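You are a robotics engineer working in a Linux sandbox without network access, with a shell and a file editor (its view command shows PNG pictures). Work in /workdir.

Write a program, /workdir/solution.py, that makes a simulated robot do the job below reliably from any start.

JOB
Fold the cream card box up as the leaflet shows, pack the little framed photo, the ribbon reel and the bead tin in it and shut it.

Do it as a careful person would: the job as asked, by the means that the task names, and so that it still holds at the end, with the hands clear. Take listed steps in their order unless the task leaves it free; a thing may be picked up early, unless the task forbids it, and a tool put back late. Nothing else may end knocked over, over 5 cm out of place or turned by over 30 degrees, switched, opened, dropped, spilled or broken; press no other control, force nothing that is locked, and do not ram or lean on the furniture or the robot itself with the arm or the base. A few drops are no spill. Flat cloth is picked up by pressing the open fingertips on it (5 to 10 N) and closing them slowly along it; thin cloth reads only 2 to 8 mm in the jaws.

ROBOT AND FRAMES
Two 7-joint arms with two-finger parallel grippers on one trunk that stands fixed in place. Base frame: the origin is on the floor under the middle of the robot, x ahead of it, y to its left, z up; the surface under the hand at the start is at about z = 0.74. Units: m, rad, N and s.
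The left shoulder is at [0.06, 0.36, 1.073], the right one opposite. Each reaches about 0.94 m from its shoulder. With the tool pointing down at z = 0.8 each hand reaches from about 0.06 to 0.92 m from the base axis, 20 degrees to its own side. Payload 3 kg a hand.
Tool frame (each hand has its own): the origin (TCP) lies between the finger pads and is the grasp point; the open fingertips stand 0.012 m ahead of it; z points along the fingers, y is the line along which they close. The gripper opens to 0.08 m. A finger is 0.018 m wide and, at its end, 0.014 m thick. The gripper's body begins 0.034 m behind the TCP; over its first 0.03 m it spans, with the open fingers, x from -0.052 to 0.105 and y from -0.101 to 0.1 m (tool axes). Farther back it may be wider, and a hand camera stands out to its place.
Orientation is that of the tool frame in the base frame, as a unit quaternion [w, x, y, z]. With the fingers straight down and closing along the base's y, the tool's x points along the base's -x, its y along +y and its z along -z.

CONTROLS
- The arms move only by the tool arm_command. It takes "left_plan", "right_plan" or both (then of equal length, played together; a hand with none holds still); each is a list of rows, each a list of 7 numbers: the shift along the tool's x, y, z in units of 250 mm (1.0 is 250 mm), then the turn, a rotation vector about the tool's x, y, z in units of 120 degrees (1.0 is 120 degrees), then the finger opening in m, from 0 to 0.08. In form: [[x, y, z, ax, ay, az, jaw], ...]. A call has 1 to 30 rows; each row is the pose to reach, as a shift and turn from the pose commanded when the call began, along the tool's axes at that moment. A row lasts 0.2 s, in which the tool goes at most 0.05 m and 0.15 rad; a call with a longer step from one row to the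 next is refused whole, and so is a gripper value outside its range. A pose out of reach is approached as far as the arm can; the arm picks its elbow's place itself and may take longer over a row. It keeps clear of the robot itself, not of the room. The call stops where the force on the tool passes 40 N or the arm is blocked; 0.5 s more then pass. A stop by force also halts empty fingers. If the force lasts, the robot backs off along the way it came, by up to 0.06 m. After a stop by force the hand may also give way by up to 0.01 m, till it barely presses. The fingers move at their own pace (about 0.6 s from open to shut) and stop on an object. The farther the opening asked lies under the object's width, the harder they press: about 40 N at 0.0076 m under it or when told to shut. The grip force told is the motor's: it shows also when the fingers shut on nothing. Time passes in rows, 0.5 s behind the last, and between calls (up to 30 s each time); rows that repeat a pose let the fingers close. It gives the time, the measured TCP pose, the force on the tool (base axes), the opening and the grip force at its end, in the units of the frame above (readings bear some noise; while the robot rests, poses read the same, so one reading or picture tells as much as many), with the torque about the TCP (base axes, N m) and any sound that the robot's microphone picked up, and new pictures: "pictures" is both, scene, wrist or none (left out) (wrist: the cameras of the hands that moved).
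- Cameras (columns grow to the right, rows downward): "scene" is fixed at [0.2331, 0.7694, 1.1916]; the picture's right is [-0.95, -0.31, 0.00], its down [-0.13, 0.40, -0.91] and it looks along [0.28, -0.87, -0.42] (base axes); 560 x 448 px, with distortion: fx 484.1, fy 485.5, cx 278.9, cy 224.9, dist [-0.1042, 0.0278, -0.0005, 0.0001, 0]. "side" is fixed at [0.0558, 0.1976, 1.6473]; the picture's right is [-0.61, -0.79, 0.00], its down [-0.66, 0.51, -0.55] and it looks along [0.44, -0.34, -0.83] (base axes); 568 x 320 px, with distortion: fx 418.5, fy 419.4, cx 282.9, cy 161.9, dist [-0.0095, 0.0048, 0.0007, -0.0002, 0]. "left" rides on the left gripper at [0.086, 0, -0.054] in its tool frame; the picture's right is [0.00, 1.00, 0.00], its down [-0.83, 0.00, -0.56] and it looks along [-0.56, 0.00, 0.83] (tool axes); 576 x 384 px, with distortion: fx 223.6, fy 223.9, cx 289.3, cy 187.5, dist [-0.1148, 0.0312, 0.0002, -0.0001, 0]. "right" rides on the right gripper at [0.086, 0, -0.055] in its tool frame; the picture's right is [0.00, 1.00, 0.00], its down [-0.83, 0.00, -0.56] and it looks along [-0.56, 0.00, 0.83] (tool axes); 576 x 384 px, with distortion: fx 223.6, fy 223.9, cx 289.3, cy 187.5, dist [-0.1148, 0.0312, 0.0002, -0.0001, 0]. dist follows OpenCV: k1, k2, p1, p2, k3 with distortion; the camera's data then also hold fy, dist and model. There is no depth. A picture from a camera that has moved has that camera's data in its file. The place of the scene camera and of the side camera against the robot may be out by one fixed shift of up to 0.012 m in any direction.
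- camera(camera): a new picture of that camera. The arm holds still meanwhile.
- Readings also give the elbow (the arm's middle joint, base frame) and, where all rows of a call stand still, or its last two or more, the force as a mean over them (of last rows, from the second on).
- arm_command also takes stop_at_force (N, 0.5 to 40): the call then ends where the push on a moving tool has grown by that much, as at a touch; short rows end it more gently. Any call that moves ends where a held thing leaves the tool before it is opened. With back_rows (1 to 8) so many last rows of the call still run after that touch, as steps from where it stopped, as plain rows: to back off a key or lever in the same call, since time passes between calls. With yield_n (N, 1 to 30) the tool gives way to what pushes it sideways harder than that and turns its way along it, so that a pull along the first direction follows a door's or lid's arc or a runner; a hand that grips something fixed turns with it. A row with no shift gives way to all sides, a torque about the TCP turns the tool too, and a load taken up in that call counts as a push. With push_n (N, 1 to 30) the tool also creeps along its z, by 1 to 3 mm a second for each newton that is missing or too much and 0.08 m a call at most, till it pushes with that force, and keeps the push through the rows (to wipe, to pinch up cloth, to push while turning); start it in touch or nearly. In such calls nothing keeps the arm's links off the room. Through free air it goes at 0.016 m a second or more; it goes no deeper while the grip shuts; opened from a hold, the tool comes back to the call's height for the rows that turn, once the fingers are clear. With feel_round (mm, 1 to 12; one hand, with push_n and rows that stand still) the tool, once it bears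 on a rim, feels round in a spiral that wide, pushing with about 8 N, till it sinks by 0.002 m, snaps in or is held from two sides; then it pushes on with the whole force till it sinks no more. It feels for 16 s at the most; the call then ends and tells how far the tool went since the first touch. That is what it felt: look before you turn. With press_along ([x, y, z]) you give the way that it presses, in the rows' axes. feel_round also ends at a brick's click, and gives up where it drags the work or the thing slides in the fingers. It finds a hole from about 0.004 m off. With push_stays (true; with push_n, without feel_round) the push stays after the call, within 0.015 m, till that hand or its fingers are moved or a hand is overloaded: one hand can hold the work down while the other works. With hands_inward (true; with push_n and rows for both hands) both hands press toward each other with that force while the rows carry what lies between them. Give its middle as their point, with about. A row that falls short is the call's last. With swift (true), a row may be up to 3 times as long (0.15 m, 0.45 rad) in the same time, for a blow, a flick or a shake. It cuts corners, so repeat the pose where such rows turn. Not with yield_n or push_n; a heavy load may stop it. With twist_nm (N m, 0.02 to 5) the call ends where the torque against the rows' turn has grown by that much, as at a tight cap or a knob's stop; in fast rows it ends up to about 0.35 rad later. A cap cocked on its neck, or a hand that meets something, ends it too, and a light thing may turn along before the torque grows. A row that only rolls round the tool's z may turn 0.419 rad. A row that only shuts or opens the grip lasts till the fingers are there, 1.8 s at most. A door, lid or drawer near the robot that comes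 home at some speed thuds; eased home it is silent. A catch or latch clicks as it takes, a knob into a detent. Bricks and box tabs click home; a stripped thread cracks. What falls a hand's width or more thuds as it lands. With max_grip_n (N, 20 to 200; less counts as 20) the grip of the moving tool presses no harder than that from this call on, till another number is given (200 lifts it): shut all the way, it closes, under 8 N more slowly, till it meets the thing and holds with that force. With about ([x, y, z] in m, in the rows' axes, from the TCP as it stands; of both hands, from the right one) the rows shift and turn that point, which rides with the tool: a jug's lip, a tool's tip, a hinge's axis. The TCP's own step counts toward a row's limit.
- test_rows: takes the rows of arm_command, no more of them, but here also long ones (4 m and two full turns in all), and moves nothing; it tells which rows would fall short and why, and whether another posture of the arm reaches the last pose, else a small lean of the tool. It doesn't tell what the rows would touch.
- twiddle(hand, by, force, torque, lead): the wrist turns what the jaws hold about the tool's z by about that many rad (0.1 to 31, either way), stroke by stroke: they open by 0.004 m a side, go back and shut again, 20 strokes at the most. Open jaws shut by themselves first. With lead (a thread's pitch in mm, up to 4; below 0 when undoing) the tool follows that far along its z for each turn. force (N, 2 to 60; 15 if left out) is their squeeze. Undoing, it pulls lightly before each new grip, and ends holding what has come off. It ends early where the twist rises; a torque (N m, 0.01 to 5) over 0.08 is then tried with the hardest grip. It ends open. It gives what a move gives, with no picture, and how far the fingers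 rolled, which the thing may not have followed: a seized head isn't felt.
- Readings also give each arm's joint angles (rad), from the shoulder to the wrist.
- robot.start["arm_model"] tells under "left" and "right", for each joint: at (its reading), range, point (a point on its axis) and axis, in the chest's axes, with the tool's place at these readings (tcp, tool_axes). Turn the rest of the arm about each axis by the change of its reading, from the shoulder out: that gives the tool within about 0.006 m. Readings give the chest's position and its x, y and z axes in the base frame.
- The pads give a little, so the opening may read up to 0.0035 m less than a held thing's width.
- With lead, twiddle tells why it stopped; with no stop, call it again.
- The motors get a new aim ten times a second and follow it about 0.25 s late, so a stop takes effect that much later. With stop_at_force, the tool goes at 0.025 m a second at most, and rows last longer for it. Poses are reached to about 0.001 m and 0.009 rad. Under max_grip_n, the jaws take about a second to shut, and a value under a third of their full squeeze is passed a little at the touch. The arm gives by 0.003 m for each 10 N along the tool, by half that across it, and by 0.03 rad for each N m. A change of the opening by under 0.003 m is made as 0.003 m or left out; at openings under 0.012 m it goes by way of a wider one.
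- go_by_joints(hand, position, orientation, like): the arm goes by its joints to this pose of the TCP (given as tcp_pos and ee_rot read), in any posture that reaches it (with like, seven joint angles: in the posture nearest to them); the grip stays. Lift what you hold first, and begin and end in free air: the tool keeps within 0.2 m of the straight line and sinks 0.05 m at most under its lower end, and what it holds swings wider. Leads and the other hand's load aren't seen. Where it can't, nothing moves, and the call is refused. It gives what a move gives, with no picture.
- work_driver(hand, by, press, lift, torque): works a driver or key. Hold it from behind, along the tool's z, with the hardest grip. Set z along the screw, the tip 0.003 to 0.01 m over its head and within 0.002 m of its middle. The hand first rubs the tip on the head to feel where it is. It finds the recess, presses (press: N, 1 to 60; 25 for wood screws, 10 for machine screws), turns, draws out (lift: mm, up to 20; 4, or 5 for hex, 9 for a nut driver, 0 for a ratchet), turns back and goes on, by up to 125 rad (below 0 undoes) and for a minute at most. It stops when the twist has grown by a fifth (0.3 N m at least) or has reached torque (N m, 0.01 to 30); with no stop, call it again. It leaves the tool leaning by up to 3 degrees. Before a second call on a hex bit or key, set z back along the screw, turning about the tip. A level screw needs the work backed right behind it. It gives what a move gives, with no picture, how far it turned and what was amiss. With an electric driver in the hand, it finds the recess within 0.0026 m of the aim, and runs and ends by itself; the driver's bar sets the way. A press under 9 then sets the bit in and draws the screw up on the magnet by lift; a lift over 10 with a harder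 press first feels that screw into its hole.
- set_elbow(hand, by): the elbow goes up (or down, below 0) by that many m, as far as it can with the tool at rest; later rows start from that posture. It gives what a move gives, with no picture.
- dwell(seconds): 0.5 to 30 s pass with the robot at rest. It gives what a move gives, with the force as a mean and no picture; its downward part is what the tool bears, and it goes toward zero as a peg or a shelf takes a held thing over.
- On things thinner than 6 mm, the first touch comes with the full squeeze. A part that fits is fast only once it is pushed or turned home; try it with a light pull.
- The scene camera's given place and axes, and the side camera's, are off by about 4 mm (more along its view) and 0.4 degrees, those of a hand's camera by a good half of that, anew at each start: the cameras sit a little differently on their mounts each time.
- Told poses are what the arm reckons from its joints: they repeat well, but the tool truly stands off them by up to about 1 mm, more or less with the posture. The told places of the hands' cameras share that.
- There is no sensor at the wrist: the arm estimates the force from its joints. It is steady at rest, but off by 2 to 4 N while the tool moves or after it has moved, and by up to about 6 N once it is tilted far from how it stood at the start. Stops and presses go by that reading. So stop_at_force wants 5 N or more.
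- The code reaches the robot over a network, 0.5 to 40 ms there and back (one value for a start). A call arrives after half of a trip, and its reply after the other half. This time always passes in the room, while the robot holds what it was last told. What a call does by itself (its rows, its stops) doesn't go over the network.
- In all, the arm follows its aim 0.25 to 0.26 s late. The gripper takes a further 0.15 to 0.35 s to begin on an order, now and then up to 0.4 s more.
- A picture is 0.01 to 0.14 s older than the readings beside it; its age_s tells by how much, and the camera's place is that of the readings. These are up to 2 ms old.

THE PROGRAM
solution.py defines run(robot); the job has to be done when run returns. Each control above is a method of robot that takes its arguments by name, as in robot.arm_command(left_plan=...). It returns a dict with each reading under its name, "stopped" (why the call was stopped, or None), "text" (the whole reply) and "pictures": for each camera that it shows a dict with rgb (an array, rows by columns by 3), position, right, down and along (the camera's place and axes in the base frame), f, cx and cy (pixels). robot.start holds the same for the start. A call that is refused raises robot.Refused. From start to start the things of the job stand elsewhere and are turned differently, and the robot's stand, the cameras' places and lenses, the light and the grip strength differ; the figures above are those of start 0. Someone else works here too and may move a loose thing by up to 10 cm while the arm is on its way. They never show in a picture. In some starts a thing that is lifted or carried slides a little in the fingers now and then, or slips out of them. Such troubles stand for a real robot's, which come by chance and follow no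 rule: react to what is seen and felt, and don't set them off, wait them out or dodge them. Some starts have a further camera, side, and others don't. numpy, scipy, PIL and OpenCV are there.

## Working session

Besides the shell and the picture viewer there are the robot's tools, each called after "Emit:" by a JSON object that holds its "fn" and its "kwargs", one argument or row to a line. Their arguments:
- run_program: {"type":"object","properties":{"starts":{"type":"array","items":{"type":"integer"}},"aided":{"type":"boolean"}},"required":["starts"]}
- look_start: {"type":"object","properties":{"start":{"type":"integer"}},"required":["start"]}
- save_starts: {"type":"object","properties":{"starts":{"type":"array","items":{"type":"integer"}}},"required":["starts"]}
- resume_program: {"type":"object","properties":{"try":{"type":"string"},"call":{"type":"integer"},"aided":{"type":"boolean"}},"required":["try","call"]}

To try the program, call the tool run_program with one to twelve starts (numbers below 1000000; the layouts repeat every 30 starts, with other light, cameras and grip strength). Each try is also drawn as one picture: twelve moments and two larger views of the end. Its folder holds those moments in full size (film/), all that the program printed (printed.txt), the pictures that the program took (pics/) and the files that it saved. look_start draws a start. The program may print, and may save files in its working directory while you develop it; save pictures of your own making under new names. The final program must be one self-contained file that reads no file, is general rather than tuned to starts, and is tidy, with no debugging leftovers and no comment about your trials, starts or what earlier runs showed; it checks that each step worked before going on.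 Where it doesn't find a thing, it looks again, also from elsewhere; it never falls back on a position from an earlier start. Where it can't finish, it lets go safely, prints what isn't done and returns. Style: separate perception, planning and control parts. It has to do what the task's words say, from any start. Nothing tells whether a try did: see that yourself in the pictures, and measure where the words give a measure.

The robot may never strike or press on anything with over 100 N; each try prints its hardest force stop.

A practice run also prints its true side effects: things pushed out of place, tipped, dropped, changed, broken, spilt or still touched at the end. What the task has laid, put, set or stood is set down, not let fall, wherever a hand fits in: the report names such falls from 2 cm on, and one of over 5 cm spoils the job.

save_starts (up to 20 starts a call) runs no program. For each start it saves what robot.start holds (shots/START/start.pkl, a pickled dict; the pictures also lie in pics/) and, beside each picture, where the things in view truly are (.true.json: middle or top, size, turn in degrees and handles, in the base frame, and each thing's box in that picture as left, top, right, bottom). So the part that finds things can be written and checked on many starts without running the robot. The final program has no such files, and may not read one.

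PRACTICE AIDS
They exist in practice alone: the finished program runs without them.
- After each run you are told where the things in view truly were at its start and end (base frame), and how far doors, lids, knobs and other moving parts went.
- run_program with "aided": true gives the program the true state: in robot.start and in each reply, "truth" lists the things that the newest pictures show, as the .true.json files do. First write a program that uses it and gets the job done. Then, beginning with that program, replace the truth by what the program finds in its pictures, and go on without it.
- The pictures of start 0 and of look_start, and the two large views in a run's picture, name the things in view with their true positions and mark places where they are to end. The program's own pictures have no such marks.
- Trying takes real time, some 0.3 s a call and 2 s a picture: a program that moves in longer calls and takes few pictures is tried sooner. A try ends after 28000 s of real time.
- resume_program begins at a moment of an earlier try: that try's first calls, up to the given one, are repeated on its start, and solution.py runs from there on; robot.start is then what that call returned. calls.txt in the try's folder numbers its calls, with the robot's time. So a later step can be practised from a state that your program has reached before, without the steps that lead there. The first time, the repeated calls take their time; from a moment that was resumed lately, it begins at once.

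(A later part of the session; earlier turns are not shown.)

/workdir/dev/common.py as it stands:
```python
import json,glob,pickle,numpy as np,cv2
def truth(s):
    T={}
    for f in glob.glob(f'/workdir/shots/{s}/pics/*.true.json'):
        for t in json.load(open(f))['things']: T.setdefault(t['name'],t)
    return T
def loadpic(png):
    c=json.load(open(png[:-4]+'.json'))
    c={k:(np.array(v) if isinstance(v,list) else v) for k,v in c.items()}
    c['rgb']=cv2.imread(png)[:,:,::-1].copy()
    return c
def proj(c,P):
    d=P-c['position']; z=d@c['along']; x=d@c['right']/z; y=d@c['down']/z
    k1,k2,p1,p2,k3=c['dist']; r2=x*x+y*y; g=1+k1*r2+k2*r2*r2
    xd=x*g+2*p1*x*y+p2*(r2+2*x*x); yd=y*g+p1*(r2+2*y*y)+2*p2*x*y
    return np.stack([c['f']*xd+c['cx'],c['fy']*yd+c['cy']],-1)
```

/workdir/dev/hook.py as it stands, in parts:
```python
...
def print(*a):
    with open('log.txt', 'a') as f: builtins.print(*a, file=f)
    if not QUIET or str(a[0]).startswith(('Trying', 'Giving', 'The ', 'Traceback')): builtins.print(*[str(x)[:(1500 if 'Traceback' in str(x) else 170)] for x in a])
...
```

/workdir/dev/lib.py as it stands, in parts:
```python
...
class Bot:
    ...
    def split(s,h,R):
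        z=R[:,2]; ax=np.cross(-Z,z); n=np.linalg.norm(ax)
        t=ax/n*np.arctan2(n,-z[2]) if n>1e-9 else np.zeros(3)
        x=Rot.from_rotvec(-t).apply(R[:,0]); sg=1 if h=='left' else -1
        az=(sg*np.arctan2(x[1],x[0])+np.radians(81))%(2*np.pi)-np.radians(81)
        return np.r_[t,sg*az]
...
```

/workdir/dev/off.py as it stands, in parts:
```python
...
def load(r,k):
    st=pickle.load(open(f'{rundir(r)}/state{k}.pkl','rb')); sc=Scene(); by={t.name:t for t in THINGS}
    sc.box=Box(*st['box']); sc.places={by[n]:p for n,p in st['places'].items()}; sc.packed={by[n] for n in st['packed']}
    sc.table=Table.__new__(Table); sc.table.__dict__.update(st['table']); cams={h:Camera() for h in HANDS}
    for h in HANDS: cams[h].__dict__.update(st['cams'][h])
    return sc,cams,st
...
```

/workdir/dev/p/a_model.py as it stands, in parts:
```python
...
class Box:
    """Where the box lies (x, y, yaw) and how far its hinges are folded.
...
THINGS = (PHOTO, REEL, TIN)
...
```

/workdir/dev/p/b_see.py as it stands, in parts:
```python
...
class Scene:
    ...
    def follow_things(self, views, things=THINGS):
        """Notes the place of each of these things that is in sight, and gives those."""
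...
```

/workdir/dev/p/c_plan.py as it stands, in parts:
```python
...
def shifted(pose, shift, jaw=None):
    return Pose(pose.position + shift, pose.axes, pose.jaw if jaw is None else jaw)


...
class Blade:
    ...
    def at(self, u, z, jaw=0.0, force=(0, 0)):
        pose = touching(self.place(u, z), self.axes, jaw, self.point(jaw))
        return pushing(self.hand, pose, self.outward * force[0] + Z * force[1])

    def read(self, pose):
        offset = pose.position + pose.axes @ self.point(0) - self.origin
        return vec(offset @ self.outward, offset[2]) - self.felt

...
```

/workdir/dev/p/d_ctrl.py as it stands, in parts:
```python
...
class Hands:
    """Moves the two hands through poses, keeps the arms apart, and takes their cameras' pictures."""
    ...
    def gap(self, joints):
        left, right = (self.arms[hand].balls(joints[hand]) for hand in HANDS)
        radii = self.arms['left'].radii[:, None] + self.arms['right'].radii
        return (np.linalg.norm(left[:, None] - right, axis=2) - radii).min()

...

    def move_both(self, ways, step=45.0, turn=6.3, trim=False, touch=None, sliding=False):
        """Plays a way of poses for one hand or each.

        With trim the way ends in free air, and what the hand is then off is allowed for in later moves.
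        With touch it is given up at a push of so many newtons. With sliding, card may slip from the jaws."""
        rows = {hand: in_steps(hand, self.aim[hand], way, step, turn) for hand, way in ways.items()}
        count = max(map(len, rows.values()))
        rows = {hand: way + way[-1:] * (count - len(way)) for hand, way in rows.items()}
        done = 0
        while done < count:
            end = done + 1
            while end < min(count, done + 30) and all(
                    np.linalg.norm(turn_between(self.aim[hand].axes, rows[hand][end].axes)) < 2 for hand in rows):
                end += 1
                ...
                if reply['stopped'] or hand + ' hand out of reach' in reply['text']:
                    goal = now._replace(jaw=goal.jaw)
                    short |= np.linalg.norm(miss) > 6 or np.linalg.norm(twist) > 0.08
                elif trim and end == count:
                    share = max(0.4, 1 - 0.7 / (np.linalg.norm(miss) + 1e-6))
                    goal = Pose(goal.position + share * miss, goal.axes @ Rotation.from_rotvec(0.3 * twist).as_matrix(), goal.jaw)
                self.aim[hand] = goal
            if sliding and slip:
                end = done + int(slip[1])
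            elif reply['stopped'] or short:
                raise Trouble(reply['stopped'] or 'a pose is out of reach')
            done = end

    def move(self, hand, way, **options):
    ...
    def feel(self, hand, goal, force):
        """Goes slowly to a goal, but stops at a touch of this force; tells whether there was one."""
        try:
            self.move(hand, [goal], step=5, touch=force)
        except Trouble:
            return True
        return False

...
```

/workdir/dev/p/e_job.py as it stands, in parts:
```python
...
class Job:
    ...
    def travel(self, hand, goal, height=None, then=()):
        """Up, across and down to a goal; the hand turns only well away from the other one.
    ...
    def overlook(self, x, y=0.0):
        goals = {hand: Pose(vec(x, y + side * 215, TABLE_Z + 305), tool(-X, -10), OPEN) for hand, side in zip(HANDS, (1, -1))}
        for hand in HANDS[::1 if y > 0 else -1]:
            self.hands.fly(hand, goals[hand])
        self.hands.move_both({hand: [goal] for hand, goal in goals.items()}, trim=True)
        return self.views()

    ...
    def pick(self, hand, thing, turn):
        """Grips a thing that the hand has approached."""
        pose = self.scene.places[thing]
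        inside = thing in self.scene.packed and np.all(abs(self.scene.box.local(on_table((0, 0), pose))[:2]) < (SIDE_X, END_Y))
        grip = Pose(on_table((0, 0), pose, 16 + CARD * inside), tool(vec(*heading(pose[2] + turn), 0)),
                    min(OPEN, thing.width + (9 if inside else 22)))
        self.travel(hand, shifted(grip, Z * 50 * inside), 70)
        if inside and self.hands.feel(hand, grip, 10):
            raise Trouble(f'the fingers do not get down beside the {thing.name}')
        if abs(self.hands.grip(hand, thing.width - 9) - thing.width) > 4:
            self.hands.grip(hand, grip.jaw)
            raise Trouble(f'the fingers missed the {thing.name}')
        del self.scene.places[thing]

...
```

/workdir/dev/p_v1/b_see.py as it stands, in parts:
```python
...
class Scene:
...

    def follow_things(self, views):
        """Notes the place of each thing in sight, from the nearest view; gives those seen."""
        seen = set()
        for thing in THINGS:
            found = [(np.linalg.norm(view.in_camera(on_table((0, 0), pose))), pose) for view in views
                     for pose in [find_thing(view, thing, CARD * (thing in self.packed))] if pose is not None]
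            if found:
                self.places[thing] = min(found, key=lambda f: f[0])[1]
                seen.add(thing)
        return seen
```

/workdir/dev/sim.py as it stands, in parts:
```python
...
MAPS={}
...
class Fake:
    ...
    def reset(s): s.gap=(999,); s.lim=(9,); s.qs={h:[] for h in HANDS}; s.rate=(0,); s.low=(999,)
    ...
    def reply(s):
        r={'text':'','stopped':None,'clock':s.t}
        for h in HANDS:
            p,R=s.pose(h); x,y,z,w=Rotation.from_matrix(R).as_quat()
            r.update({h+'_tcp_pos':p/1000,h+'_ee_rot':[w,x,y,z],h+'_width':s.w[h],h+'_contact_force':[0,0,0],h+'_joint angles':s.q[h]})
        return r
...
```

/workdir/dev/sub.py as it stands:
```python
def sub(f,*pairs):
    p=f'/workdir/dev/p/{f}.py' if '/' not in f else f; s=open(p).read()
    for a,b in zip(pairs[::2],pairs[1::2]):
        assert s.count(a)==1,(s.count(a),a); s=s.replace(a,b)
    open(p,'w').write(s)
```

```bash
cd /workdir; for s in 43 54 51; do echo == $s; head -12 runs/089_start$s/log.txt | cut -c1-250; head -18 runs/089_start$s/calls.txt | tr '\n' ';'; echo; done; cat dev/p/b_see.py
```

```text
== 43
   TROUBLE at 6 ['run:1631', 'survey:1235', 'overlook:1197', 'fly:1109', 'check_apart:1025']
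Looking for the box: the arms would touch each other or the wall.
[22 t=50 cpu=26] survey (152, 0.89) box=[673.1  26.9   7.6] err=[ 0.1 -0.1 -0.4]
   edge 476.0 -628.0 things {'photo': array([781.3, 360.9,  71.4]), ' reel': array([601.2, 405.1,  -0.4]), 'd tin': array([ 669.3, -226.4,   13.2])} cam [array([-0.1, -0.2,  0.1, -0.6,  1.7,  0.3,  0.2]), array([ 0. ,  0.3, -0.1,  2.5,  1.5, -0.6,  0
== 1 fold the near side (call 20)
   TROUBLE at 30 ['carry_out:1618', 'attempt:1609', 'make_room:1360', 'set_aside:1324', 'pick:1309']
Trying to fold the near side: the fingers missed the bead tin.
[37 t=80 cpu=29] inspect (266, 0.8) box=[672.2  27.    7.6] err=[-0.8 -0.  -0.4] tin->[ 622 -209  749]e3
[54 t=105 cpu=34] inspect (259, 0.84) box=[672.4  26.7   7.6] err=[-0.6 -0.3 -0.4] tin->[ 715 -230  749]e2
[79 t=159 cpu=39] inspect (310, 0.88) box=[671.9  28.2   8.5] err=[-0.1  0.2  0.5] Ls=86 LFe=-12/-10 LBe=-12/-10 GAP 12
== 2 fold the far side (call 77)
[96 t=189 cpu=43] inspect (216, 0.82) box=[585.8 -40.3  -0.1] err=[-0.2 -0.3 -0.1]
1 5.2 s go_by_joints;2 9.7 s go_by_joints;3 10.4 s arm_command;4 10.5 s camera;5 10.6 s camera;6 20.8 s go_by_joints;7 22.7 s go_by_joints;8 25.5 s go_by_joints;9 26.3 s arm_command;10 26.3 s camera;11 26.5 s camera;12 38.7 s go_by_joints;13 41.7 s go_by_joints;14 42.4 s arm_command;15 42.5 s camera;16 42.5 s camera;17 45.4 s go_by_joints;18 46.6 s arm_command;
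== 54
   TROUBLE at 5 ['run:1631', 'survey:1235', 'overlook:1197', 'fly:1109', 'check_apart:1025']
Looking for the box: the arms would touch each other or the wall.
[21 t=43 cpu=25] survey (149, 0.9) box=[642.6  36.6 154.1] err=[1.6 0.6 0.1]
   edge 428.0 -728.0 things {'photo': array([733.4, 316.3,  86.9]), ' reel': array([587.3, 293.6,   0.8]), 'd tin': array([ 613.8, -323.5,   19.4])} cam [array([0.2, 0.2, 0.4, 1.3, 0.3, 2. , 0.2]), array([ 0.1,  0.2, -0. ,  1.9,  2. ,  3.8,  0.5])]
== 1 fold the near side (call 19)
   TROUBLE at 29 ['carry_out:1618', 'attempt:1609', 'make_room:1360', 'set_aside:1324', 'pick:1309']
Trying to fold the near side: the fingers missed the ribbon reel.
[36 t=76 cpu=28] inspect (315, 0.91) box=[642.6  36.9 154.1] err=[1.6 0.9 0.1] reel->[560 372 749]e4
[61 t=130 cpu=33] inspect (328, 0.9) box=[644.1  34.4 152.7] err=[ 1.1  0.4 -0.3] Rs=87 RFe=-12/-11 RBe=-12/-11 GAP 12
== 2 fold the far side (call 59)
[78 t=162 cpu=35] inspect (337, 0.91) box=[558.4  60.5 179.7] err=[ 1.4  0.5 -0.3]
[103 t=216 cpu=40] inspect (343, 0.9) box=[554.3  60.6 180.8] err=[ 1.3  0.6 -0.2] Ls=86 LFe=-12/-10 LBe=-12/-10 GAP 11
1 5.0 s go_by_joints;2 9.4 s go_by_joints;3 10.2 s arm_command;4 10.2 s camera;5 10.4 s camera;6 20.6 s go_by_joints;7 22.2 s go_by_joints;8 23.0 s arm_command;9 23.0 s camera;10 23.1 s camera;11 31.9 s go_by_joints;12 34.4 s go_by_joints;13 35.2 s arm_command;14 35.2 s camera;15 35.3 s camera;16 38.8 s go_by_joints;17 39.9 s arm_command;18 41.9 s go_by_joints;
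== 51
   TROUBLE at 6 ['run:1631', 'survey:1235', 'overlook:1197', 'fly:1109', 'check_apart:1025']
Looking for the box: the arms would touch each other or the wall.
[22 t=49 cpu=26] survey (138, 0.81) box=[632.8 129.3 191.8] err=[-0.2  0.3  0.8]
   edge 432.0 -628.0 things {'photo': array([743.3, 376.1,  74.6]), ' reel': array([562.5, 365.6,  -0.6]), 'd tin': array([ 661. , -255.6,   12.5])} cam [array([-0. ,  0. , -0.2, -0.2,  2.5,  3.6,  0. ]), array([ 0.1,  0.3,  0. , -1.7,  0.1,  2.7, -0
== 1 fold the near side (call 20)
[40 t=80 cpu=29] inspect (312, 0.9) box=[632.9 128.8 191.8] err=[-0.1 -0.2  0.8] tin->[ 700 -256  749]e0
[65 t=132 cpu=34] inspect (339, 0.92) box=[632.7 130.2 192.7] err=[-0.3  0.2  0.7] Rs=86 RFe=-12/-11 RBe=-12/-11 GAP 10
== 2 fold the far side (call 63)
[82 t=162 cpu=37] inspect (344, 0.96) box=[561.8  60.9 180.7] err=[-1.2  0.9  0.7]
[107 t=215 cpu=41] inspect (369, 0.96) box=[557.5  60.3 181.9] err=[-0.5  0.3 -0.1] Ls=86 LFe=-12/-12 LBe=-12/-12 GAP 11
== 3 fold the near back ear (call 105)
[126 t=256 cpu=45] inspect (347, 0.95) box=[557.6  60.7 181.9] err=[-0.4  0.7 -0.1] Rs=81 RBe=92
1 5.5 s go_by_joints;2 10.5 s go_by_joints;3 11.2 s arm_command;4 11.3 s camera;5 11.4 s camera;6 22.9 s go_by_joints;7 24.7 s go_by_joints;8 27.2 s go_by_joints;9 27.9 s arm_command;10 27.9 s camera;11 28.0 s camera;12 38.3 s go_by_joints;13 40.9 s go_by_joints;14 41.6 s arm_command;15 41.6 s camera;16 41.7 s camera;17 44.1 s go_by_joints;18 45.3 s arm_command;
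# ======================================================================================
# Perception
# ======================================================================================

# By brightness: how much higher log(R/G) is on the card than on the table, and how much it rises in shade
CARD_RED = ((130, 200, 235, 250), (0.105, 0.09, 0.07, 0.05))
SHADE_RED = ((25, 60, 110), (0.045, 0.018, 0))
CANVAS = (660, 440)


def fill_hull(image, points, value=1):
    hull = cv2.convexHull(np.round(np.clip(points, -4000, 4000) * 16).astype(np.int32))
    cv2.fillConvexPoly(image, hull, value, cv2.LINE_8, 4)


def grown(mask, cells):
    return cv2.dilate(mask.astype(np.uint8), cv2.getStructuringElement(cv2.MORPH_ELLIPSE, (2 * cells + 1,) * 2)) > 0


def lookup(image, points, outside=0):
    """Values of an image at (column, row) points."""
    u, v = np.round(points[..., 0]).astype(int), np.round(points[..., 1]).astype(int)
    inside = (u >= 0) & (v >= 0) & (u < image.shape[1]) & (v < image.shape[0])
    return np.where(inside, image[v * inside, u * inside], outside)


class Camera:
    """What has been learnt about a hand camera: the table's colour in it, and the error of its mount."""

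    def __init__(self):
        self.table_colour = None
        self.error = np.zeros(7)          # turn and shift in its own axes; swelling of outlines in pixels

    def learn_colour(self, red, blue):
        """The table is the greenest large surface in sight."""
        counts, edges = np.histogram(red, 120, (-0.3, 0.3))
        counts = gaussian_filter1d(counts.astype(float), 1.5)
        first = np.argmax(counts > 0.25 * counts.max())
        level = edges[first + np.argmax(counts[first:first + 8])]
        near = abs(red - level) < 0.025
        self.table_colour = np.median(red[near]), np.median(blue[near])


class View:
    """One undistorted picture. card is 0 on the table and 1 on card; seen leaves out the robot itself."""

    def __init__(self, picture, camera, solids=(), balls=()):
        self.camera, self.focus = camera, picture['f']
        self.position = np.array(picture['position']) * 1000
        self.axes = np.array([picture['right'], picture['down'], picture['along']]).T
        self.centre = vec(*CANVAS) / 2
        lens = np.array([[picture['f'], 0, picture['cx']], [0, picture.get('fy', self.focus), picture['cy']], [0, 0, 1]])
        ideal = np.array([[self.focus, 0, self.centre[0]], [0, self.focus, self.centre[1]], [0, 0, 1]])
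        maps = cv2.initUndistortRectifyMap(lens, np.array(picture.get('dist', [0.0] * 5)), None, ideal, CANVAS, cv2.CV_32FC1)
        raw = cv2.GaussianBlur(np.asarray(picture['rgb'], np.float32), (0, 0), 0.9)
        self.rgb = cv2.remap(raw, *maps, cv2.INTER_LINEAR)
        seen = (cv2.remap(np.ones(raw.shape[:2], np.float32), *maps, cv2.INTER_LINEAR) > 0.99).astype(np.uint8)
        for solid in solids:
            if self.in_camera(solid)[:, 2].min() > 5:
                fill_hull(seen, self.project(solid), 0)
        for middle, radius in balls:
            depth = self.in_camera(middle)[2]
            if depth > radius:
                ring = [middle + rot(self.axes @ a, t) @ self.axes @ b * radius
                        for a, b in ((X, Y), (Y, Z), (Z, X)) for t in range(0, 360, 30)]
                fill_hull(seen, self.project(np.array(ring)), 0)
        self.seen = ~grown(seen == 0, 2)
        logs = np.log(self.rgb + 4)
        red, blue = logs[..., 0] - logs[..., 1], logs[..., 2] - logs[..., 1]
        if camera.table_colour is None:
            usable = self.seen & (self.rgb.max(-1) < 248) & (self.rgb[..., 1] > 70)
            camera.learn_colour(red[usable], blue[usable])
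        self.red, self.blue = red - camera.table_colour[0], blue - camera.table_colour[1]
        clipped = np.clip((self.rgb[..., 0] - 246) / 7, 0, 1)
        full = np.interp(cv2.blur(cv2.dilate(self.rgb[..., 0], np.ones((9, 9))), (7, 7)), *CARD_RED)
        self.card = np.maximum(np.clip((self.red - np.interp(self.rgb[..., 0], *SHADE_RED)) / full, 0, 1.3), clipped)
        self.bare = self.seen & (self.card < 0.45) & (self.red > -0.07) & (abs(self.blue) < 0.2)
        coloured = np.any([thing.colour(self.red, self.blue) for thing in THINGS], 0)
        self.clear = self.seen & ~grown(coloured, 3)

    def in_camera(self, points):
        turn = Rotation.from_rotvec(np.radians(self.camera.error[:3])).as_matrix()
        return ((points - self.position) @ self.axes - self.camera.error[3:6]) @ turn

    def pixels(self, local):
        return local[..., :2] * (self.focus / np.maximum(local[..., 2:], 5.0)) + self.centre

    def project(self, points):
        return self.pixels(self.in_camera(points))

    def on_plane(self, pixels, z):
        """Where the rays through these pixels meet a level plane z above the table."""
        turn = Rotation.from_rotvec(np.radians(self.camera.error[:3])).as_matrix()
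        rays = np.concatenate([(pixels - self.centre) / self.focus, np.ones_like(pixels[..., :1])], -1) @ turn.T @ self.axes.T
        origin = self.position + self.axes @ self.camera.error[3:6]
        return origin + rays * ((TABLE_Z + z - origin[2]) / np.minimum(rays[..., 2:], -1e-3))

    def keep_to(self, table):
        """Distrusts card colour that shows against anything but the table's top."""
        grid = np.stack(np.meshgrid(np.arange(CANVAS[0]), np.arange(CANVAS[1])), -1).astype(float)
        self.clear &= self.bare | table.value(table.top, self.on_plane(grid, 0))

    def silhouette(self, box, scale=1):
        mask = np.zeros((CANVAS[1] * scale, CANVAS[0] * scale), np.uint8)
        for slab in box.placed(SLABS):
            fill_hull(mask, self.project(slab) * scale)
        return mask > 0

    def votes(self):
        """+1 where card is seen, -1 where the table is seen, 0 where the picture does not tell."""
        return np.where(self.clear, np.clip(2 * self.card - 1, -1, 1), 0).astype(np.float32)


Matches = namedtuple('Matches', 'index normal target expected')


def match_outline(view, box, reach):
    """Pairs points of the box's predicted outline with the step from card to table found across them."""
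    rim = view.project(np.concatenate(box.placed(RIMS)))
    along = rim[:, 2] - rim[:, 1]
    normal = along[:, ::-1] * (1, -1) / (np.linalg.norm(along, axis=1, keepdims=True) + 1e-9)
    normal, index = np.r_[normal, -normal], np.tile(np.arange(len(rim)), 2)
    face = (np.sum((rim[index, 1] - rim[index, 0]) * normal, 1) > 0).astype(int)
    start = rim[index, face]
    covered = view.silhouette(box, 3)
    outer = ~np.any([lookup(covered, (start + normal * d) * 3, True) for d in (0.7, 2, 4)], 0)
    outer &= lookup(covered, (start - normal * 2) * 3, False) & lookup(view.clear, start + normal * 4, False)
    outer &= lookup(view.seen, start - normal * 3, False)
    index, face, normal, start = index[outer], face[outer], normal[outer], start[outer]
    steps = np.arange(-reach - 4, reach + 4.1, 0.5)
    line = start[:, None] + normal[:, None] * steps[:, None]
    card, light = (map_coordinates(image, [line[..., 1], line[..., 0]], order=1) for image in (view.card, view.rgb[..., 1]))
    fall, lit_fall = (-2 * gaussian_filter1d(profile, 2.4, axis=1, order=1, mode='nearest') for profile in (card, card * light))
    bare_beyond = np.roll(gaussian_filter1d(card, 2, axis=1), -7, 1) < 0.5
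    usable = bare_beyond & (abs(steps) <= reach) & (fall >= np.roll(fall, 1, 1)) & (fall >= np.roll(fall, -1, 1))
    usable &= np.roll(lookup(view.clear, line, False), -6, 1) & np.roll(lookup(view.seen, line, False), 4, 1)
    rows, rough = np.arange(len(index)), np.argmax(fall * usable * (1 - 0.3 * abs(steps) / reach), 1)
    found = usable[rows, rough] & (fall[rows, rough] > 0.08)
    best = np.argmax(np.where(abs(steps - steps[rough, None]) <= 2, lit_fall, -np.inf), 1).clip(1, len(steps) - 2)
    before, peak, after = (lit_fall[rows, best + k] for k in (-1, 0, 1))
    offset = steps[best] + np.clip(0.25 * (after - before) / np.maximum(2 * peak - before - after, 1e-6), -0.5, 0.5)
    target = start + normal * offset[:, None]
    return Matches((index[found], face[found]), normal[found], target[found], len(index))


def outline_errors(view, box, matches):
    points = view.project(np.concatenate(box.placed(RIMS))[matches.index])
    return np.sum((matches.target - points) * matches.normal, 1) - view.camera.error[6]


Fit = namedtuple('Fit', 'box support share')
MOUNT_SCATTER = vec(0.3, 0.3, 0.3, 2.5, 2.5, 2.5, 0.4)


def fit_box(views, box, hinges=(), cameras=(), reaches=(12, 6, 3, 3), slack=15):
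    """Fits the box's pose (within some slack), the given hinges and the given cameras' mounts to the outline in the views.

    Gives the box, the number of outline points that agree, and their share of those in sight."""
    prior = np.concatenate([box.pose, [box.angles[h] for h in hinges]] + [np.zeros(7)] * len(cameras))
    scatter = np.concatenate([(slack, slack, slack / 2), [6] * len(hinges)] + [MOUNT_SCATTER] * len(cameras))
    values = np.concatenate([prior[:3 + len(hinges)]] + [camera.error for camera in cameras])

    def apply(v):
        for k, camera in enumerate(cameras):
            camera.error = v[3 + len(hinges) + 7 * k:][:7].copy()
        return box.but(v[:3], zip(hinges, v[3:]))

    def errors(v):
        trial = apply(v)
        return np.concatenate([outline_errors(view, trial, m) for view, m in zip(views, matches)])

    matches = [match_outline(view, box, 3) for view in views if not reaches]
    for reach in reaches:
        matches = [match_outline(view, apply(values), reach) for view in views]
        weights = np.ones(sum(len(m.target) for m in matches))
        for _ in range(2):
            values = least_squares(lambda v: np.r_[errors(v) * weights, (v - prior) / scatter], values,
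                                   x_scale=scatter, max_nfev=3).x
            weights = 1 / (1 + (errors(values) / (reach / 3.5)) ** 2)
    support = int(np.sum(abs(errors(values)) < 1.3))
    return Fit(apply(values), support, support / max(1, sum(m.expected for m in matches)))


def search_box(views, box, xs, ys, yaws, count):
    """The poses of a coarse grid at which the box covers most card and has most table around it."""
    upright = box.but((0, 0, 0))
    inner = np.concatenate(upright.placed({
        name: rim[::4, 1] + (SLABS[name].mean(0) - rim[::4, 1]) * 0.15 for name, rim in RIMS.items()}))
    shadow = np.zeros((200, 200), np.uint8)
    for slab in upright.placed(SLABS):
        fill_hull(shadow, slab[:, :2] / 4 + 100)
    around = (np.argwhere(grown(shadow, 4) & ~grown(shadow, 3))[::4, ::-1] - 100) * 4.0
    points = np.r_[inner, on_table(around, (0, 0, 0))]
    weights = np.r_[np.full(len(inner), 1 / len(inner)), np.full(len(around), -0.7 / len(around))]
    shifts = np.array([(x, y, 0) for x in xs for y in ys], float)
    scores = np.zeros((len(yaws), len(shifts)))
    for view in views:
        votes = cv2.GaussianBlur(view.votes(), (0, 0), 2.5)
        moved = view.in_camera(shifts) - view.in_camera(0 * X)
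        for k, yaw in enumerate(yaws):
            local = view.in_camera(points @ rot(Z, yaw).T)
            scores[k] += lookup(votes, view.pixels(local + moved[:, None])) @ weights
    guesses = []
    for _ in range(count):
        k, j = np.unravel_index(scores.argmax(), scores.shape)
        guesses.append(box.but((*shifts[j, :2], yaws[k])))
        scores[np.ix_(abs(wrap(yaws - yaws[k])) < 25, np.linalg.norm(shifts - shifts[j], axis=1) < 60)] = -np.inf
    return guesses


def scan_hinge(views, box, hinge, angles):
    """Of these angles of one hinge, the one that explains the views best; in doubt, the one expected."""
    scores = np.zeros(len(angles))
    for view in views:
        votes = view.votes()
        scores += [votes[view.silhouette(box.but(angles={hinge: a}))].sum() for a in angles]
    doubt = 0.05 * np.ptp(scores) + 35
    return float(angles[np.argmax(scores - doubt * abs(angles - box.angles[hinge]) / 45)])


def find_thing(views, thing, base=0.0, known=None):
    """The pose of a thing lying base above the table, from the outline of its colour; None if not in sight.

    A distant glimpse only confirms the known pose, unless it is plainly elsewhere."""
    top = footprint(thing) * (REEL_LABEL / REEL.width if thing is REEL else 1)
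    top = np.c_[top, np.full(len(top), thing.height)]
    shapes = [top] if thing is REEL else [np.r_[top, top * (1, 1, 0)], np.r_[top, top * (1, 1, 0.8)]]
    directions = np.array([heading(a) for a in range(0, 360, 10)]).T
    best, least = None, 2.5
    for view in views:
        mask = (thing.colour(view.red, view.blue) & view.seen).astype(np.uint8)
        mask = cv2.morphologyEx(mask, cv2.MORPH_CLOSE, np.ones((3, 3), np.uint8))
        for contour in cv2.findContours(mask, cv2.RETR_EXTERNAL, cv2.CHAIN_APPROX_NONE)[0]:
            pixels = contour[:, 0].astype(float)
            middle = view.on_plane(pixels.mean(0), base + thing.height)
            per_pixel = view.in_camera(middle)[2] / view.focus
            if per_pixel > 3 or not 0.3 < cv2.contourArea(cv2.convexHull(contour)) * per_pixel ** 2 / (thing.width * thing.length) < 2.5:
                continue
            extent = (pixels @ directions).max(0)
            for shape, yaw in itertools.product(shapes, (0,) if thing is REEL else (0, 60, 120)):
                fit = least_squares(lambda v: (view.project(on_table(shape, v, base)) @ directions).max(0) + v[3] - extent,
                                    (*middle[:2], yaw, 0), loss='soft_l1', max_nfev=20)
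                misfit = (0.2 + np.sqrt(np.mean(fit.fun ** 2)) + 0.5 * max(0, abs(fit.x[3] + 0.5) - 1)) * per_pixel
                if misfit < least:
                    glimpse = known is not None and per_pixel > 1.4 and np.linalg.norm(fit.x[:2] - known[:2]) < 40
                    best, least = known if glimpse else fit.x[:3], misfit
    return best


def shows_at(view, thing, pose, base):
    """Whether the thing's colour fills this place and no more, even if glare or a wall spoils its outline."""
    def cover(margin):
        mask = np.zeros(view.seen.shape, np.uint8)
        for z in (base, base + thing.height)[margin == 0:]:
            fill_hull(mask, view.project(on_table(footprint(thing, margin), pose, z)))
        return mask > 0

    coloured = (thing.colour(view.red, view.blue) & view.seen).astype(np.uint8)
    coloured = cv2.morphologyEx(coloured, cv2.MORPH_OPEN, np.ones((2, 2), np.uint8)) > 0
    inside, spread = coloured & cover(7), np.zeros(view.seen.shape, np.uint8)
    if inside.sum() < 30 or (coloured & cover(20)).sum() > 1.15 * inside.sum():
        return False
    fill_hull(spread, np.argwhere(inside)[:, ::-1])
    return spread[cover(0)].mean() > 0.5


class Table:
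    """A map of the table from above: its top, its near edge, and what else stands on it."""
    CELL, CORNER, SHAPE = 4.0, vec(100, -800), (400, 260)

    def __init__(self, views, box, places):
        cells = np.stack(np.meshgrid(np.arange(self.SHAPE[1]), np.arange(self.SHAPE[0])), -1)
        self.points = cells * self.CELL + self.CORNER
        pixels = [view.project(on_table(self.points, (0, 0, 0))) for view in views]
        seen = np.any([lookup(view.seen, p, False) for view, p in zip(views, pixels)], 0)
        bare = np.any([lookup(view.bare, p, False) for view, p in zip(views, pixels)], 0)
        bare = cv2.morphologyEx(bare.astype(np.uint8), cv2.MORPH_OPEN, np.ones((3, 3), np.uint8)) > 0
        loose = self.draw(box.placed(SLABS), 10)
        loose |= self.draw([on_table(footprint(thing), pose) for thing, pose in places.items()], 22)
        _, labels, stats, _ = cv2.connectedComponentsWithStats((bare | loose).astype(np.uint8))
        top = labels == 1 + stats[1:, cv2.CC_STAT_AREA].argmax()
        rows = np.nonzero((top & bare).any(1) & (abs(self.points[:, 0, 1]) < 350))[0]
        self.edge = float(np.percentile(self.points[rows, (top & bare)[rows].argmax(1), 0], 25))
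        over = self.points[..., 0] >= self.edge
        self.top = over & (cv2.morphologyEx(top.astype(np.uint8), cv2.MORPH_CLOSE, np.ones((3, 3), np.uint8)) > 0)
        self.taken = cv2.morphologyEx((over & seen & ~self.top).astype(np.uint8), cv2.MORPH_OPEN, np.ones((3, 3), np.uint8)) > 0
        _, labels, stats, _ = cv2.connectedComponentsWithStats(self.taken.astype(np.uint8))
        self.tall = (labels > 0) & (stats[:, cv2.CC_STAT_AREA] * self.CELL ** 2 > 45000)[labels]
        self.room = self.distance(self.tall)
        self.right_end = float(self.points[self.top & (self.points[..., 0] < self.edge + 250), 1].min())

    def draw(self, outlines, margin=0):
        mask = np.zeros(self.SHAPE, np.uint8)
        for outline in outlines:
            fill_hull(mask, (outline[:, :2] - self.CORNER) / self.CELL)
        return grown(mask, int(round(margin / self.CELL)))

    def distance(self, mask):
        return cv2.distanceTransform((~mask).astype(np.uint8), cv2.DIST_L2, 5) * self.CELL

    def value(self, layer, points):
        return lookup(layer, (points[..., :2] - self.CORNER) / self.CELL, layer.dtype.type(0))


class Scene:
    """What is known of the table, the box and the things to pack."""

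    def __init__(self):
        self.table = self.box = None
        self.places = {}
        self.packed = set()

    @staticmethod
    def find_blank(views):
        guesses = search_box(views, Box((0, 0, 0)), np.arange(330, 830, 16), np.arange(-320, 321, 16),
                             np.arange(0, 360, 6), 6)
        fit = max((fit_box(views, guess, reaches=(14, 7, 5)) for guess in guesses), key=lambda f: f.support)
        return fit.box if fit.support > 70 and fit.share > 0.3 else None

    def survey(self, views, box):
        """Calibrates the cameras on the flat blank and maps the table; False if the views disagree."""
        cameras = list({id(view.camera): view.camera for view in views}.values())
        fit = fit_box(views, box, cameras=cameras, reaches=(10, 6, 4, 3))
        if min(fit_box([view], fit.box, reaches=()).share for view in views) < 0.55:
            for camera in cameras:
                camera.error[:] = 0
            return False
        self.box = fit.box
        self.follow_things(views)
        self.table = Table(views, self.box, self.places)
        return True

    def follow_box(self, views, doubtful=(), rivals=()):
        """Finds the box again, as expected or as one of the rivals, and measures the doubtful folds; False if it is not found."""
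        for view in views:
            view.keep_to(self.table)
        loose = ['back wall'] if self.box.angles['back wall'] and len(views) > 1 else []
        fits = [fit_box(views, box, loose) for box in (self.box, *rivals)]
        if max(fit.share for fit in fits) < 0.85:
            (x, y, yaw), span = self.box.pose, np.arange(-144, 145, 12)
            for box in (self.box, *rivals, *[self.box.toppled()] * len(loose)):
                fits.append(fit_box(views, search_box(views, box, x + span, y + span, yaw + span / 3, 1)[0], loose))
        box = max(fits, key=lambda fit: fit.support * (1.05 if fit is fits[0] else 1)).box
        for hinge in doubtful:
            box = box.but(angles={hinge: scan_hinge(views, box, hinge, np.arange(0, 131, 4))})
        if doubtful:
            box = fit_box(views, box, doubtful, reaches=(7, 4, 3), slack=0.02).box
        fit = fit_box(views, box, loose, reaches=(4, 3))
        if fit.support < 35 or fit.share < 0.45:
            return False
        self.box = fit.box
        return True

    def follow_things(self, views, things=THINGS):
        """Notes the place of each of these things that is in sight, and gives those."""
        found = {}
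        for thing in things:
            pose = find_thing(views, thing, CARD * (thing in self.packed), self.places.get(thing))
            seat = self.box.seat(thing)
            if thing in self.packed and (pose is None or np.linalg.norm((pose - seat)[:2]) < 11):
                self.places.pop(thing, None)
                if any(shows_at(view, thing, seat, CARD) for view in views):
                    pose = seat
            if pose is not None:
                found[thing] = pose
        self.places.update(found)
        return found
```

```bash
cd /workdir; cat > /tmp/ed.py <<'E'
exec(open('/workdir/dev/sub.py').read())
sub('d_ctrl',
'''    def move_both(self, ways, step=45.0, turn=6.3, trim=False, touch=None, sliding=False):
        """Plays a way of poses for one hand or each.

        With trim the way ends in free air, and what the hand is then off is allowed for in later moves.
        With touch it is given up at a push of so many newtons. With sliding, card may slip from the jaws."""
''','''    def move_both(self, ways, step=45.0, turn=6.3, trim=False, touch=None, sliding=False, resumed=False):
        """Plays a way of poses for one hand or each; a slow one is resumed once if a jolt stops it.

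        With trim the way ends in free air, and what the hand is then off is allowed for in later moves.
        With touch it is given up at a push of so many newtons. With sliding, card may slip from the jaws."""
''',
'''            slip = re.search(r'row (\\d+).*held thing left', reply['stopped'] or '')
''','''            slip, jolt = (re.search(r'row (\\d+).*' + why, reply['stopped'] or '') for why in ('held thing left', 'passed its limit'))
''',
'''                end = done + int(slip[1])
            elif''','''                end = done + int(slip[1])
            elif jolt and step <= 6 and not (touch or resumed):
                rest = {hand: way[done + int(jolt[1]) - 1:] for hand, way in rows.items()}
                return self.move_both(rest, step, turn, trim, sliding=sliding, resumed=True)
            elif''')
sub('e_job',
'''        self.travel(hand, shifted(grip, Z * 50 * inside), 70)
        if inside and self.hands.feel(hand, grip, 10):''','''        self.travel(hand, shifted(grip, Z * (50 if inside else 22)), 70)
        if self.hands.feel(hand, grip, 10):''')
sub('b_see','''    def follow_things(self, views, things=THINGS):
        """Notes the place of each of these things that is in sight, and gives those."""
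        found = {}
        for thing in things:''','''    def follow_things(self, views):
        """Notes the place of each thing that is in sight, and gives those."""
        found = {}
        for thing in THINGS:''')
E
python3 /tmp/ed.py; cat dev/sim.py | head -120; cat dev/simall.sh
```

```text
"""kinematics-only stand-in: joint limits and arm gaps for all layouts"""
import sys,pickle,re; sys.path.insert(0,'/workdir/dev')
from common import truth
src=''.join(open(f'/workdir/dev/p/{n}.py').read() for n in 'a_model b_see c_plan d_ctrl e_job'.split())
src=re.sub(r"raise Trouble\('(the fingertips do not hold|the fingers missed|the inner wall did not|the arms would).*","pass",src)
src=re.sub(r"raise Trouble\(f'the \{thing.name\} slipped.*","pass",src)
src=src.replace("abs(self.hands.grip(hand, thing.width - 9) - thing.width) > 4","not self.hands.grip(hand, thing.width - 9)")
exec(src)
np.set_printoptions(precision=2,suppress=True,linewidth=200)
import glob
MAPS={}
for f in sorted(glob.glob('/workdir/runs/0[6-9]*/state1.pkl')+glob.glob('/workdir/runs/1*/state1.pkl')):
    st=pickle.load(open(f,'rb'))
    if len(st['places'])==3 and 'tall' in st['table']: MAPS[int(f.split('start')[1].split('/')[0])%30]=(st['table'],st['box'][0],st['places'])
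class Fake:
    class Refused(Exception): pass
    def __init__(s,d):
        s.start=d; s.arms={h:Arm(d['arm_model'][h],d['chest position'],d['chest axes']) for h in HANDS}
        s.q={h:np.array(d[h+'_joint angles']) for h in HANDS}; s.w={h:.08 for h in HANDS}; s.t=0; s.rng=np.array(d['arm_model']['left']['range']); s.reset()
    def reset(s): s.gap=(999,); s.lim=(9,); s.qs={h:[] for h in HANDS}; s.rate=(0,); s.low=(999,)
    def pose(s,h): return s.arms[h].linearised(s.q[h])[:2]
    def reply(s):
        r={'text':'','stopped':None,'clock':s.t}
        for h in HANDS:
            p,R=s.pose(h); x,y,z,w=Rotation.from_matrix(R).as_quat()
            r.update({h+'_tcp_pos':p/1000,h+'_ee_rot':[w,x,y,z],h+'_width':s.w[h],h+'_contact_force':[0,0,0],h+'_joint angles':s.q[h]})
        return r
    def where(s):
        import traceback; return '/'.join(f'{f.name}' for f in traceback.extract_stack() if f.name not in('move','move_both','call','arm_command','note','where','<module>','<lambda>','run','one','carry_out','co','travel','go_by_joints','<listcomp>'))
    def note(s):
        L,R=(s.arms[h].balls(s.q[h]) for h in HANDS); d=np.linalg.norm(L[:,None]-R,axis=2)-s.arms['left'].radii[:,None]-s.arms['right'].radii
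        if d.min()<s.gap[0]: s.gap=(round(d.min()),s.where(),*map(int,np.unravel_index(d.argmin(),d.shape)))
        w=(R[:,1]-s.arms['right'].radii).min()-s.wall
        if w<s.low[0]: s.low=(round(w),s.where())
        for h in HANDS:
            m=np.minimum(s.q[h]-s.rng[:,0],s.rng[:,1]-s.q[h]); s.qs[h].append(np.r_[s.q[h],s.arms[h].swing(s.q[h])])
            if m.min()<s.lim[0]: s.lim=(round(float(m.min()),2),h,int(m.argmin())+1,s.where())
    def arm_command(s,left_plan=None,right_plan=None,**k):
        P={h:(s.pose(h),p) for h,p in (('left',left_plan),('right',right_plan)) if p}
        for i in range(len(left_plan or right_plan)):
            for h,((p,R),rows) in P.items():
                r=np.array(rows[i]); q=s.arms[h].follow(s.q[h],Pose(p+R@r[:3]*250,R@Rotation.from_rotvec(np.radians(r[3:6]*120)).as_matrix(),0))
                prev=np.array(rows[i-1]) if i else np.zeros(7)
                assert np.linalg.norm(r[:3]-prev[:3])*250<=50.01,('step',s.where())
                assert (Rotation.from_rotvec(np.radians(prev[3:6]*120)).inv()*Rotation.from_rotvec(np.radians(r[3:6]*120))).magnitude()<=.1501,('turn',s.where())
                if abs(q-s.q[h]).max()>s.rate[0]: s.rate=(round(float(abs(q-s.q[h]).max()),2),h,s.where())
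                s.q[h]=q; s.w[h]=r[6]
            s.t+=.2; s.note()
        s.t+=.5; return s.reply()
    def dwell(s,seconds): s.t+=seconds; return s.reply()
    def go_by_joints(s,hand,position,orientation,like):
        q0=s.q[hand]
        for t in np.linspace(0,1,8): s.q[hand]=q0+(np.array(like)-q0)*t; s.note()
        s.t+=2; s.swings=getattr(s,'swings',0)+1; return s.reply()
def one(n,verbose=0,fix=None):
    d=pickle.load(open(f'/workdir/shots/{n}/start.pkl','rb')); rb=Fake(d); job=Job(rb); sc=job.scene
    td,pose,pl=MAPS[n]; tab=Table.__new__(Table); tab.__dict__.update(td); tab.room=tab.distance(tab.tall); tab.right_end=rb.wall=float(tab.points[tab.top&(tab.points[...,0]<tab.edge+250),1].min()); job.hands.clicks=2; import os; tab.right_end=rb.wall=float(os.environ.get('WALL',rb.wall)); W={t:pl[t.name] for t in THINGS}
    if fix is not None:
        pose=vec(*fix); tab.edge=pose[0]-150; Job.make_room=lambda s,f:0; Job.pack=lambda s,t:s.scene.packed.add(t)
    Hands.view=lambda s,h:None
    Scene.find_blank=staticmethod(lambda v:Box(pose))
    def sv(s,views,box): s.box=box; s.table=tab; s.places=dict(W); return True
    Scene.survey=sv; Scene.follow_box=lambda *a,**k:True
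    def ft(s,views):
        for t in THINGS:
            if t in s.places: W[t]=s.places[t]
            elif t in s.packed: W[t]=vec(*s.box.at(*t.seat,0)[:2],s.box.pose[2])
        s.places.update(W); return set(THINGS)
    Scene.follow_things=ft; globals()['find_thing']=lambda v,t,b=0,k=0:W[t].copy()
    out=[]
    def co(s,what,*a):
        pre=rb.low if what.what.endswith('near side') else (99,); rb.reset(); CO(s,what,*a); out.extend([f'   survey {pre}']*(pre[0]<25))
        bad=[f'GAP{rb.gap}']*(rb.gap[0]<GAP)+[f'WALL{rb.low}']*(rb.low[0]<12)+[f'LIM{rb.lim}']*(rb.lim[0]<.1)+[f'RATE{rb.rate}']*(rb.rate[0]>.6)
        if verbose or bad: out.append(f'   {what.what}: '+' '.join(bad))
        if verbose:
            for h in HANDS: out.append(f'       {h} {np.min(rb.qs[h],0)} {np.max(rb.qs[h],0)}')
    log=[]
    Job.slide_box=lambda s,g:(log.append(tuple(g[:2].astype(int).tolist())),SB(s,g)); Job.set_aside=lambda s,t,r:(log.append(t.name[-4:]),SA(s,t,r))
    Job.carry_out=co; job.run()
    print(n,pose.round(),'->',*log,'edge',tab.edge,rb.wall,'t',round(rb.t)); print('\n'.join(out)) if out else 0
CO=Job.carry_out; SB=Job.slide_box; SA=Job.set_aside; GAP=5
if __name__=='__main__':
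    a=[x for x in sys.argv[1:] if x!='v']
    if a and ',' in a[0]:
        for x in a: one(5,'v' in sys.argv,eval(x))
        sys.exit()
    for n in (map(int,a) if a[0] not in 'eo' else sorted(MAPS)[a[0]=='o'::2]): one(n,'v' in sys.argv)
cd /workdir; export OMP_NUM_THREADS=1 OPENBLAS_NUM_THREADS=1
(python3 dev/sim.py $1 > /tmp/a.txt 2>&1 & python3 dev/sim.py $2 > /tmp/b.txt 2>&1; wait); cat /tmp/a.txt /tmp/b.txt | grep -v "^The box" | cut -c1-170 | head -100
```

```bash
cd /workdir; cat > /tmp/sv.py <<'E'
import sys; sys.argv=['x']
s=open('/workdir/dev/sim.py').read().split("if __name__")[0]
exec(s)
for n in (13,21,24,5,12,29):
    d=pickle.load(open(f'/workdir/shots/{n}/start.pkl','rb')); rb=Fake(d); rb.wall=-600; job=Job(rb); Hands.view=lambda s,h:None
    td,pose,pl=MAPS[n]; b=Box(pose)
    for x,y in ((380,0),(pose[0]+40,b.at(0,64,0)[1]),(480,0),(pose[0]+40,b.at(0,64,0)[1]),(550,130),(550,-130),(440,0),(650,0),(420,130),(420,-130),(310,0)):
        rb.reset(); job.overlook(x,y); print(n,round(x),round(y),rb.gap[0],rb.gap[2:],rb.low[0],end=' | ')
    print()
E
python3 /tmp/sv.py
```

```text
13 380 0 215 (19, 26) 29 | 13 713 90 222 (19, 27) 5 | 13 480 0 222 (19, 27) 27 | 13 713 90 222 (19, 27) 13 | 13 550 130 222 (19, 27) 51 | 13 550 -130 222 (19, 27) 26 | 13 440 0 126 (18, 27) 37 | 13 650 0 221 (19, 26) 14 | 13 420 130 222 (19, 27) 30 | 13 420 -130 222 (19, 27) 13 | 13 310 0 126 (18, 27) 10 | 
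21 380 0 206 (19, 26) 38 | 21 673 67 222 (19, 27) 12 | 21 480 0 222 (19, 27) 27 | 21 673 67 222 (19, 27) 16 | 21 550 130 222 (19, 27) 51 | 21 550 -130 222 (19, 27) 26 | 21 440 0 126 (18, 27) 37 | 21 650 0 221 (19, 26) 14 | 21 420 130 222 (19, 27) 30 | 21 420 -130 222 (19, 27) 13 | 21 310 0 126 (18, 27) 10 | 
24 380 0 185 (19, 26) 38 | 24 683 -21 221 (19, 26) 14 | 24 480 0 222 (19, 27) 27 | 24 683 -21 222 (19, 27) 14 | 24 550 130 222 (19, 27) 49 | 24 550 -130 222 (19, 27) 26 | 24 440 0 126 (18, 27) 37 | 24 650 0 221 (19, 26) 14 | 24 420 130 222 (19, 27) 29 | 24 420 -130 222 (19, 27) 12 | 24 310 0 126 (18, 27) 10 | 
5 380 0 208 (19, 26) 39 | 5 551 -77 222 (19, 27) 27 | 5 480 0 157 (18, 26) 27 | 5 551 -77 222 (19, 27) 27 | 5 550 130 222 (19, 27) 31 | 5 550 -130 222 (19, 27) 26 | 5 440 0 126 (18, 27) 37 | 5 650 0 221 (19, 26) 14 | 5 420 130 222 (19, 27) 30 | 5 420 -130 222 (19, 27) 13 | 5 310 0 126 (18, 27) 10 | 
12 380 0 218 (19, 26) 39 | 12 648 8 221 (18, 27) 10 | 12 480 0 222 (19, 27) 26 | 12 648 8 222 (19, 27) 16 | 12 550 130 222 (19, 27) 44 | 12 550 -130 222 (19, 27) 26 | 12 440 0 126 (18, 27) 37 | 12 650 0 221 (19, 26) 14 | 12 420 130 222 (19, 27) 29 | 12 420 -130 222 (19, 27) 12 | 12 310 0 126 (18, 27) 10 | 
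29 380 0 185 (18, 27) 37 | 29 605 -122 222 (19, 27) 22 | 29 480 0 142 (18, 27) 27 | 29 605 -122 222 (19, 27) 27 | 29 550 130 222 (19, 27) 40 | 29 550 -130 222 (19, 27) 26 | 29 440 0 126 (18, 27) 37 | 29 650 0 221 (19, 26) 14 | 29 420 130 222 (19, 27) 29 | 29 420 -130 222 (19, 27) 13 | 29 310 0 126 (18, 27) 10 | 
```

```bash
cd /workdir; ls out pics | head -60; ls runs | head -20
```

```text
out:
a.png
col.png
l1.png
l2.png
l3.png
m1.png
m2.png
maps.pkl
rect.png

pics:
003_start23
004_start9
005_start9
006_start9
007_start9
008_start9
009_start9
010_start9
011_start9
012_start5
013_start5
014_start5
015_start5
016_start5
017_start5
018_start5
019_start5
020_start29
021_start5
022_start29
```

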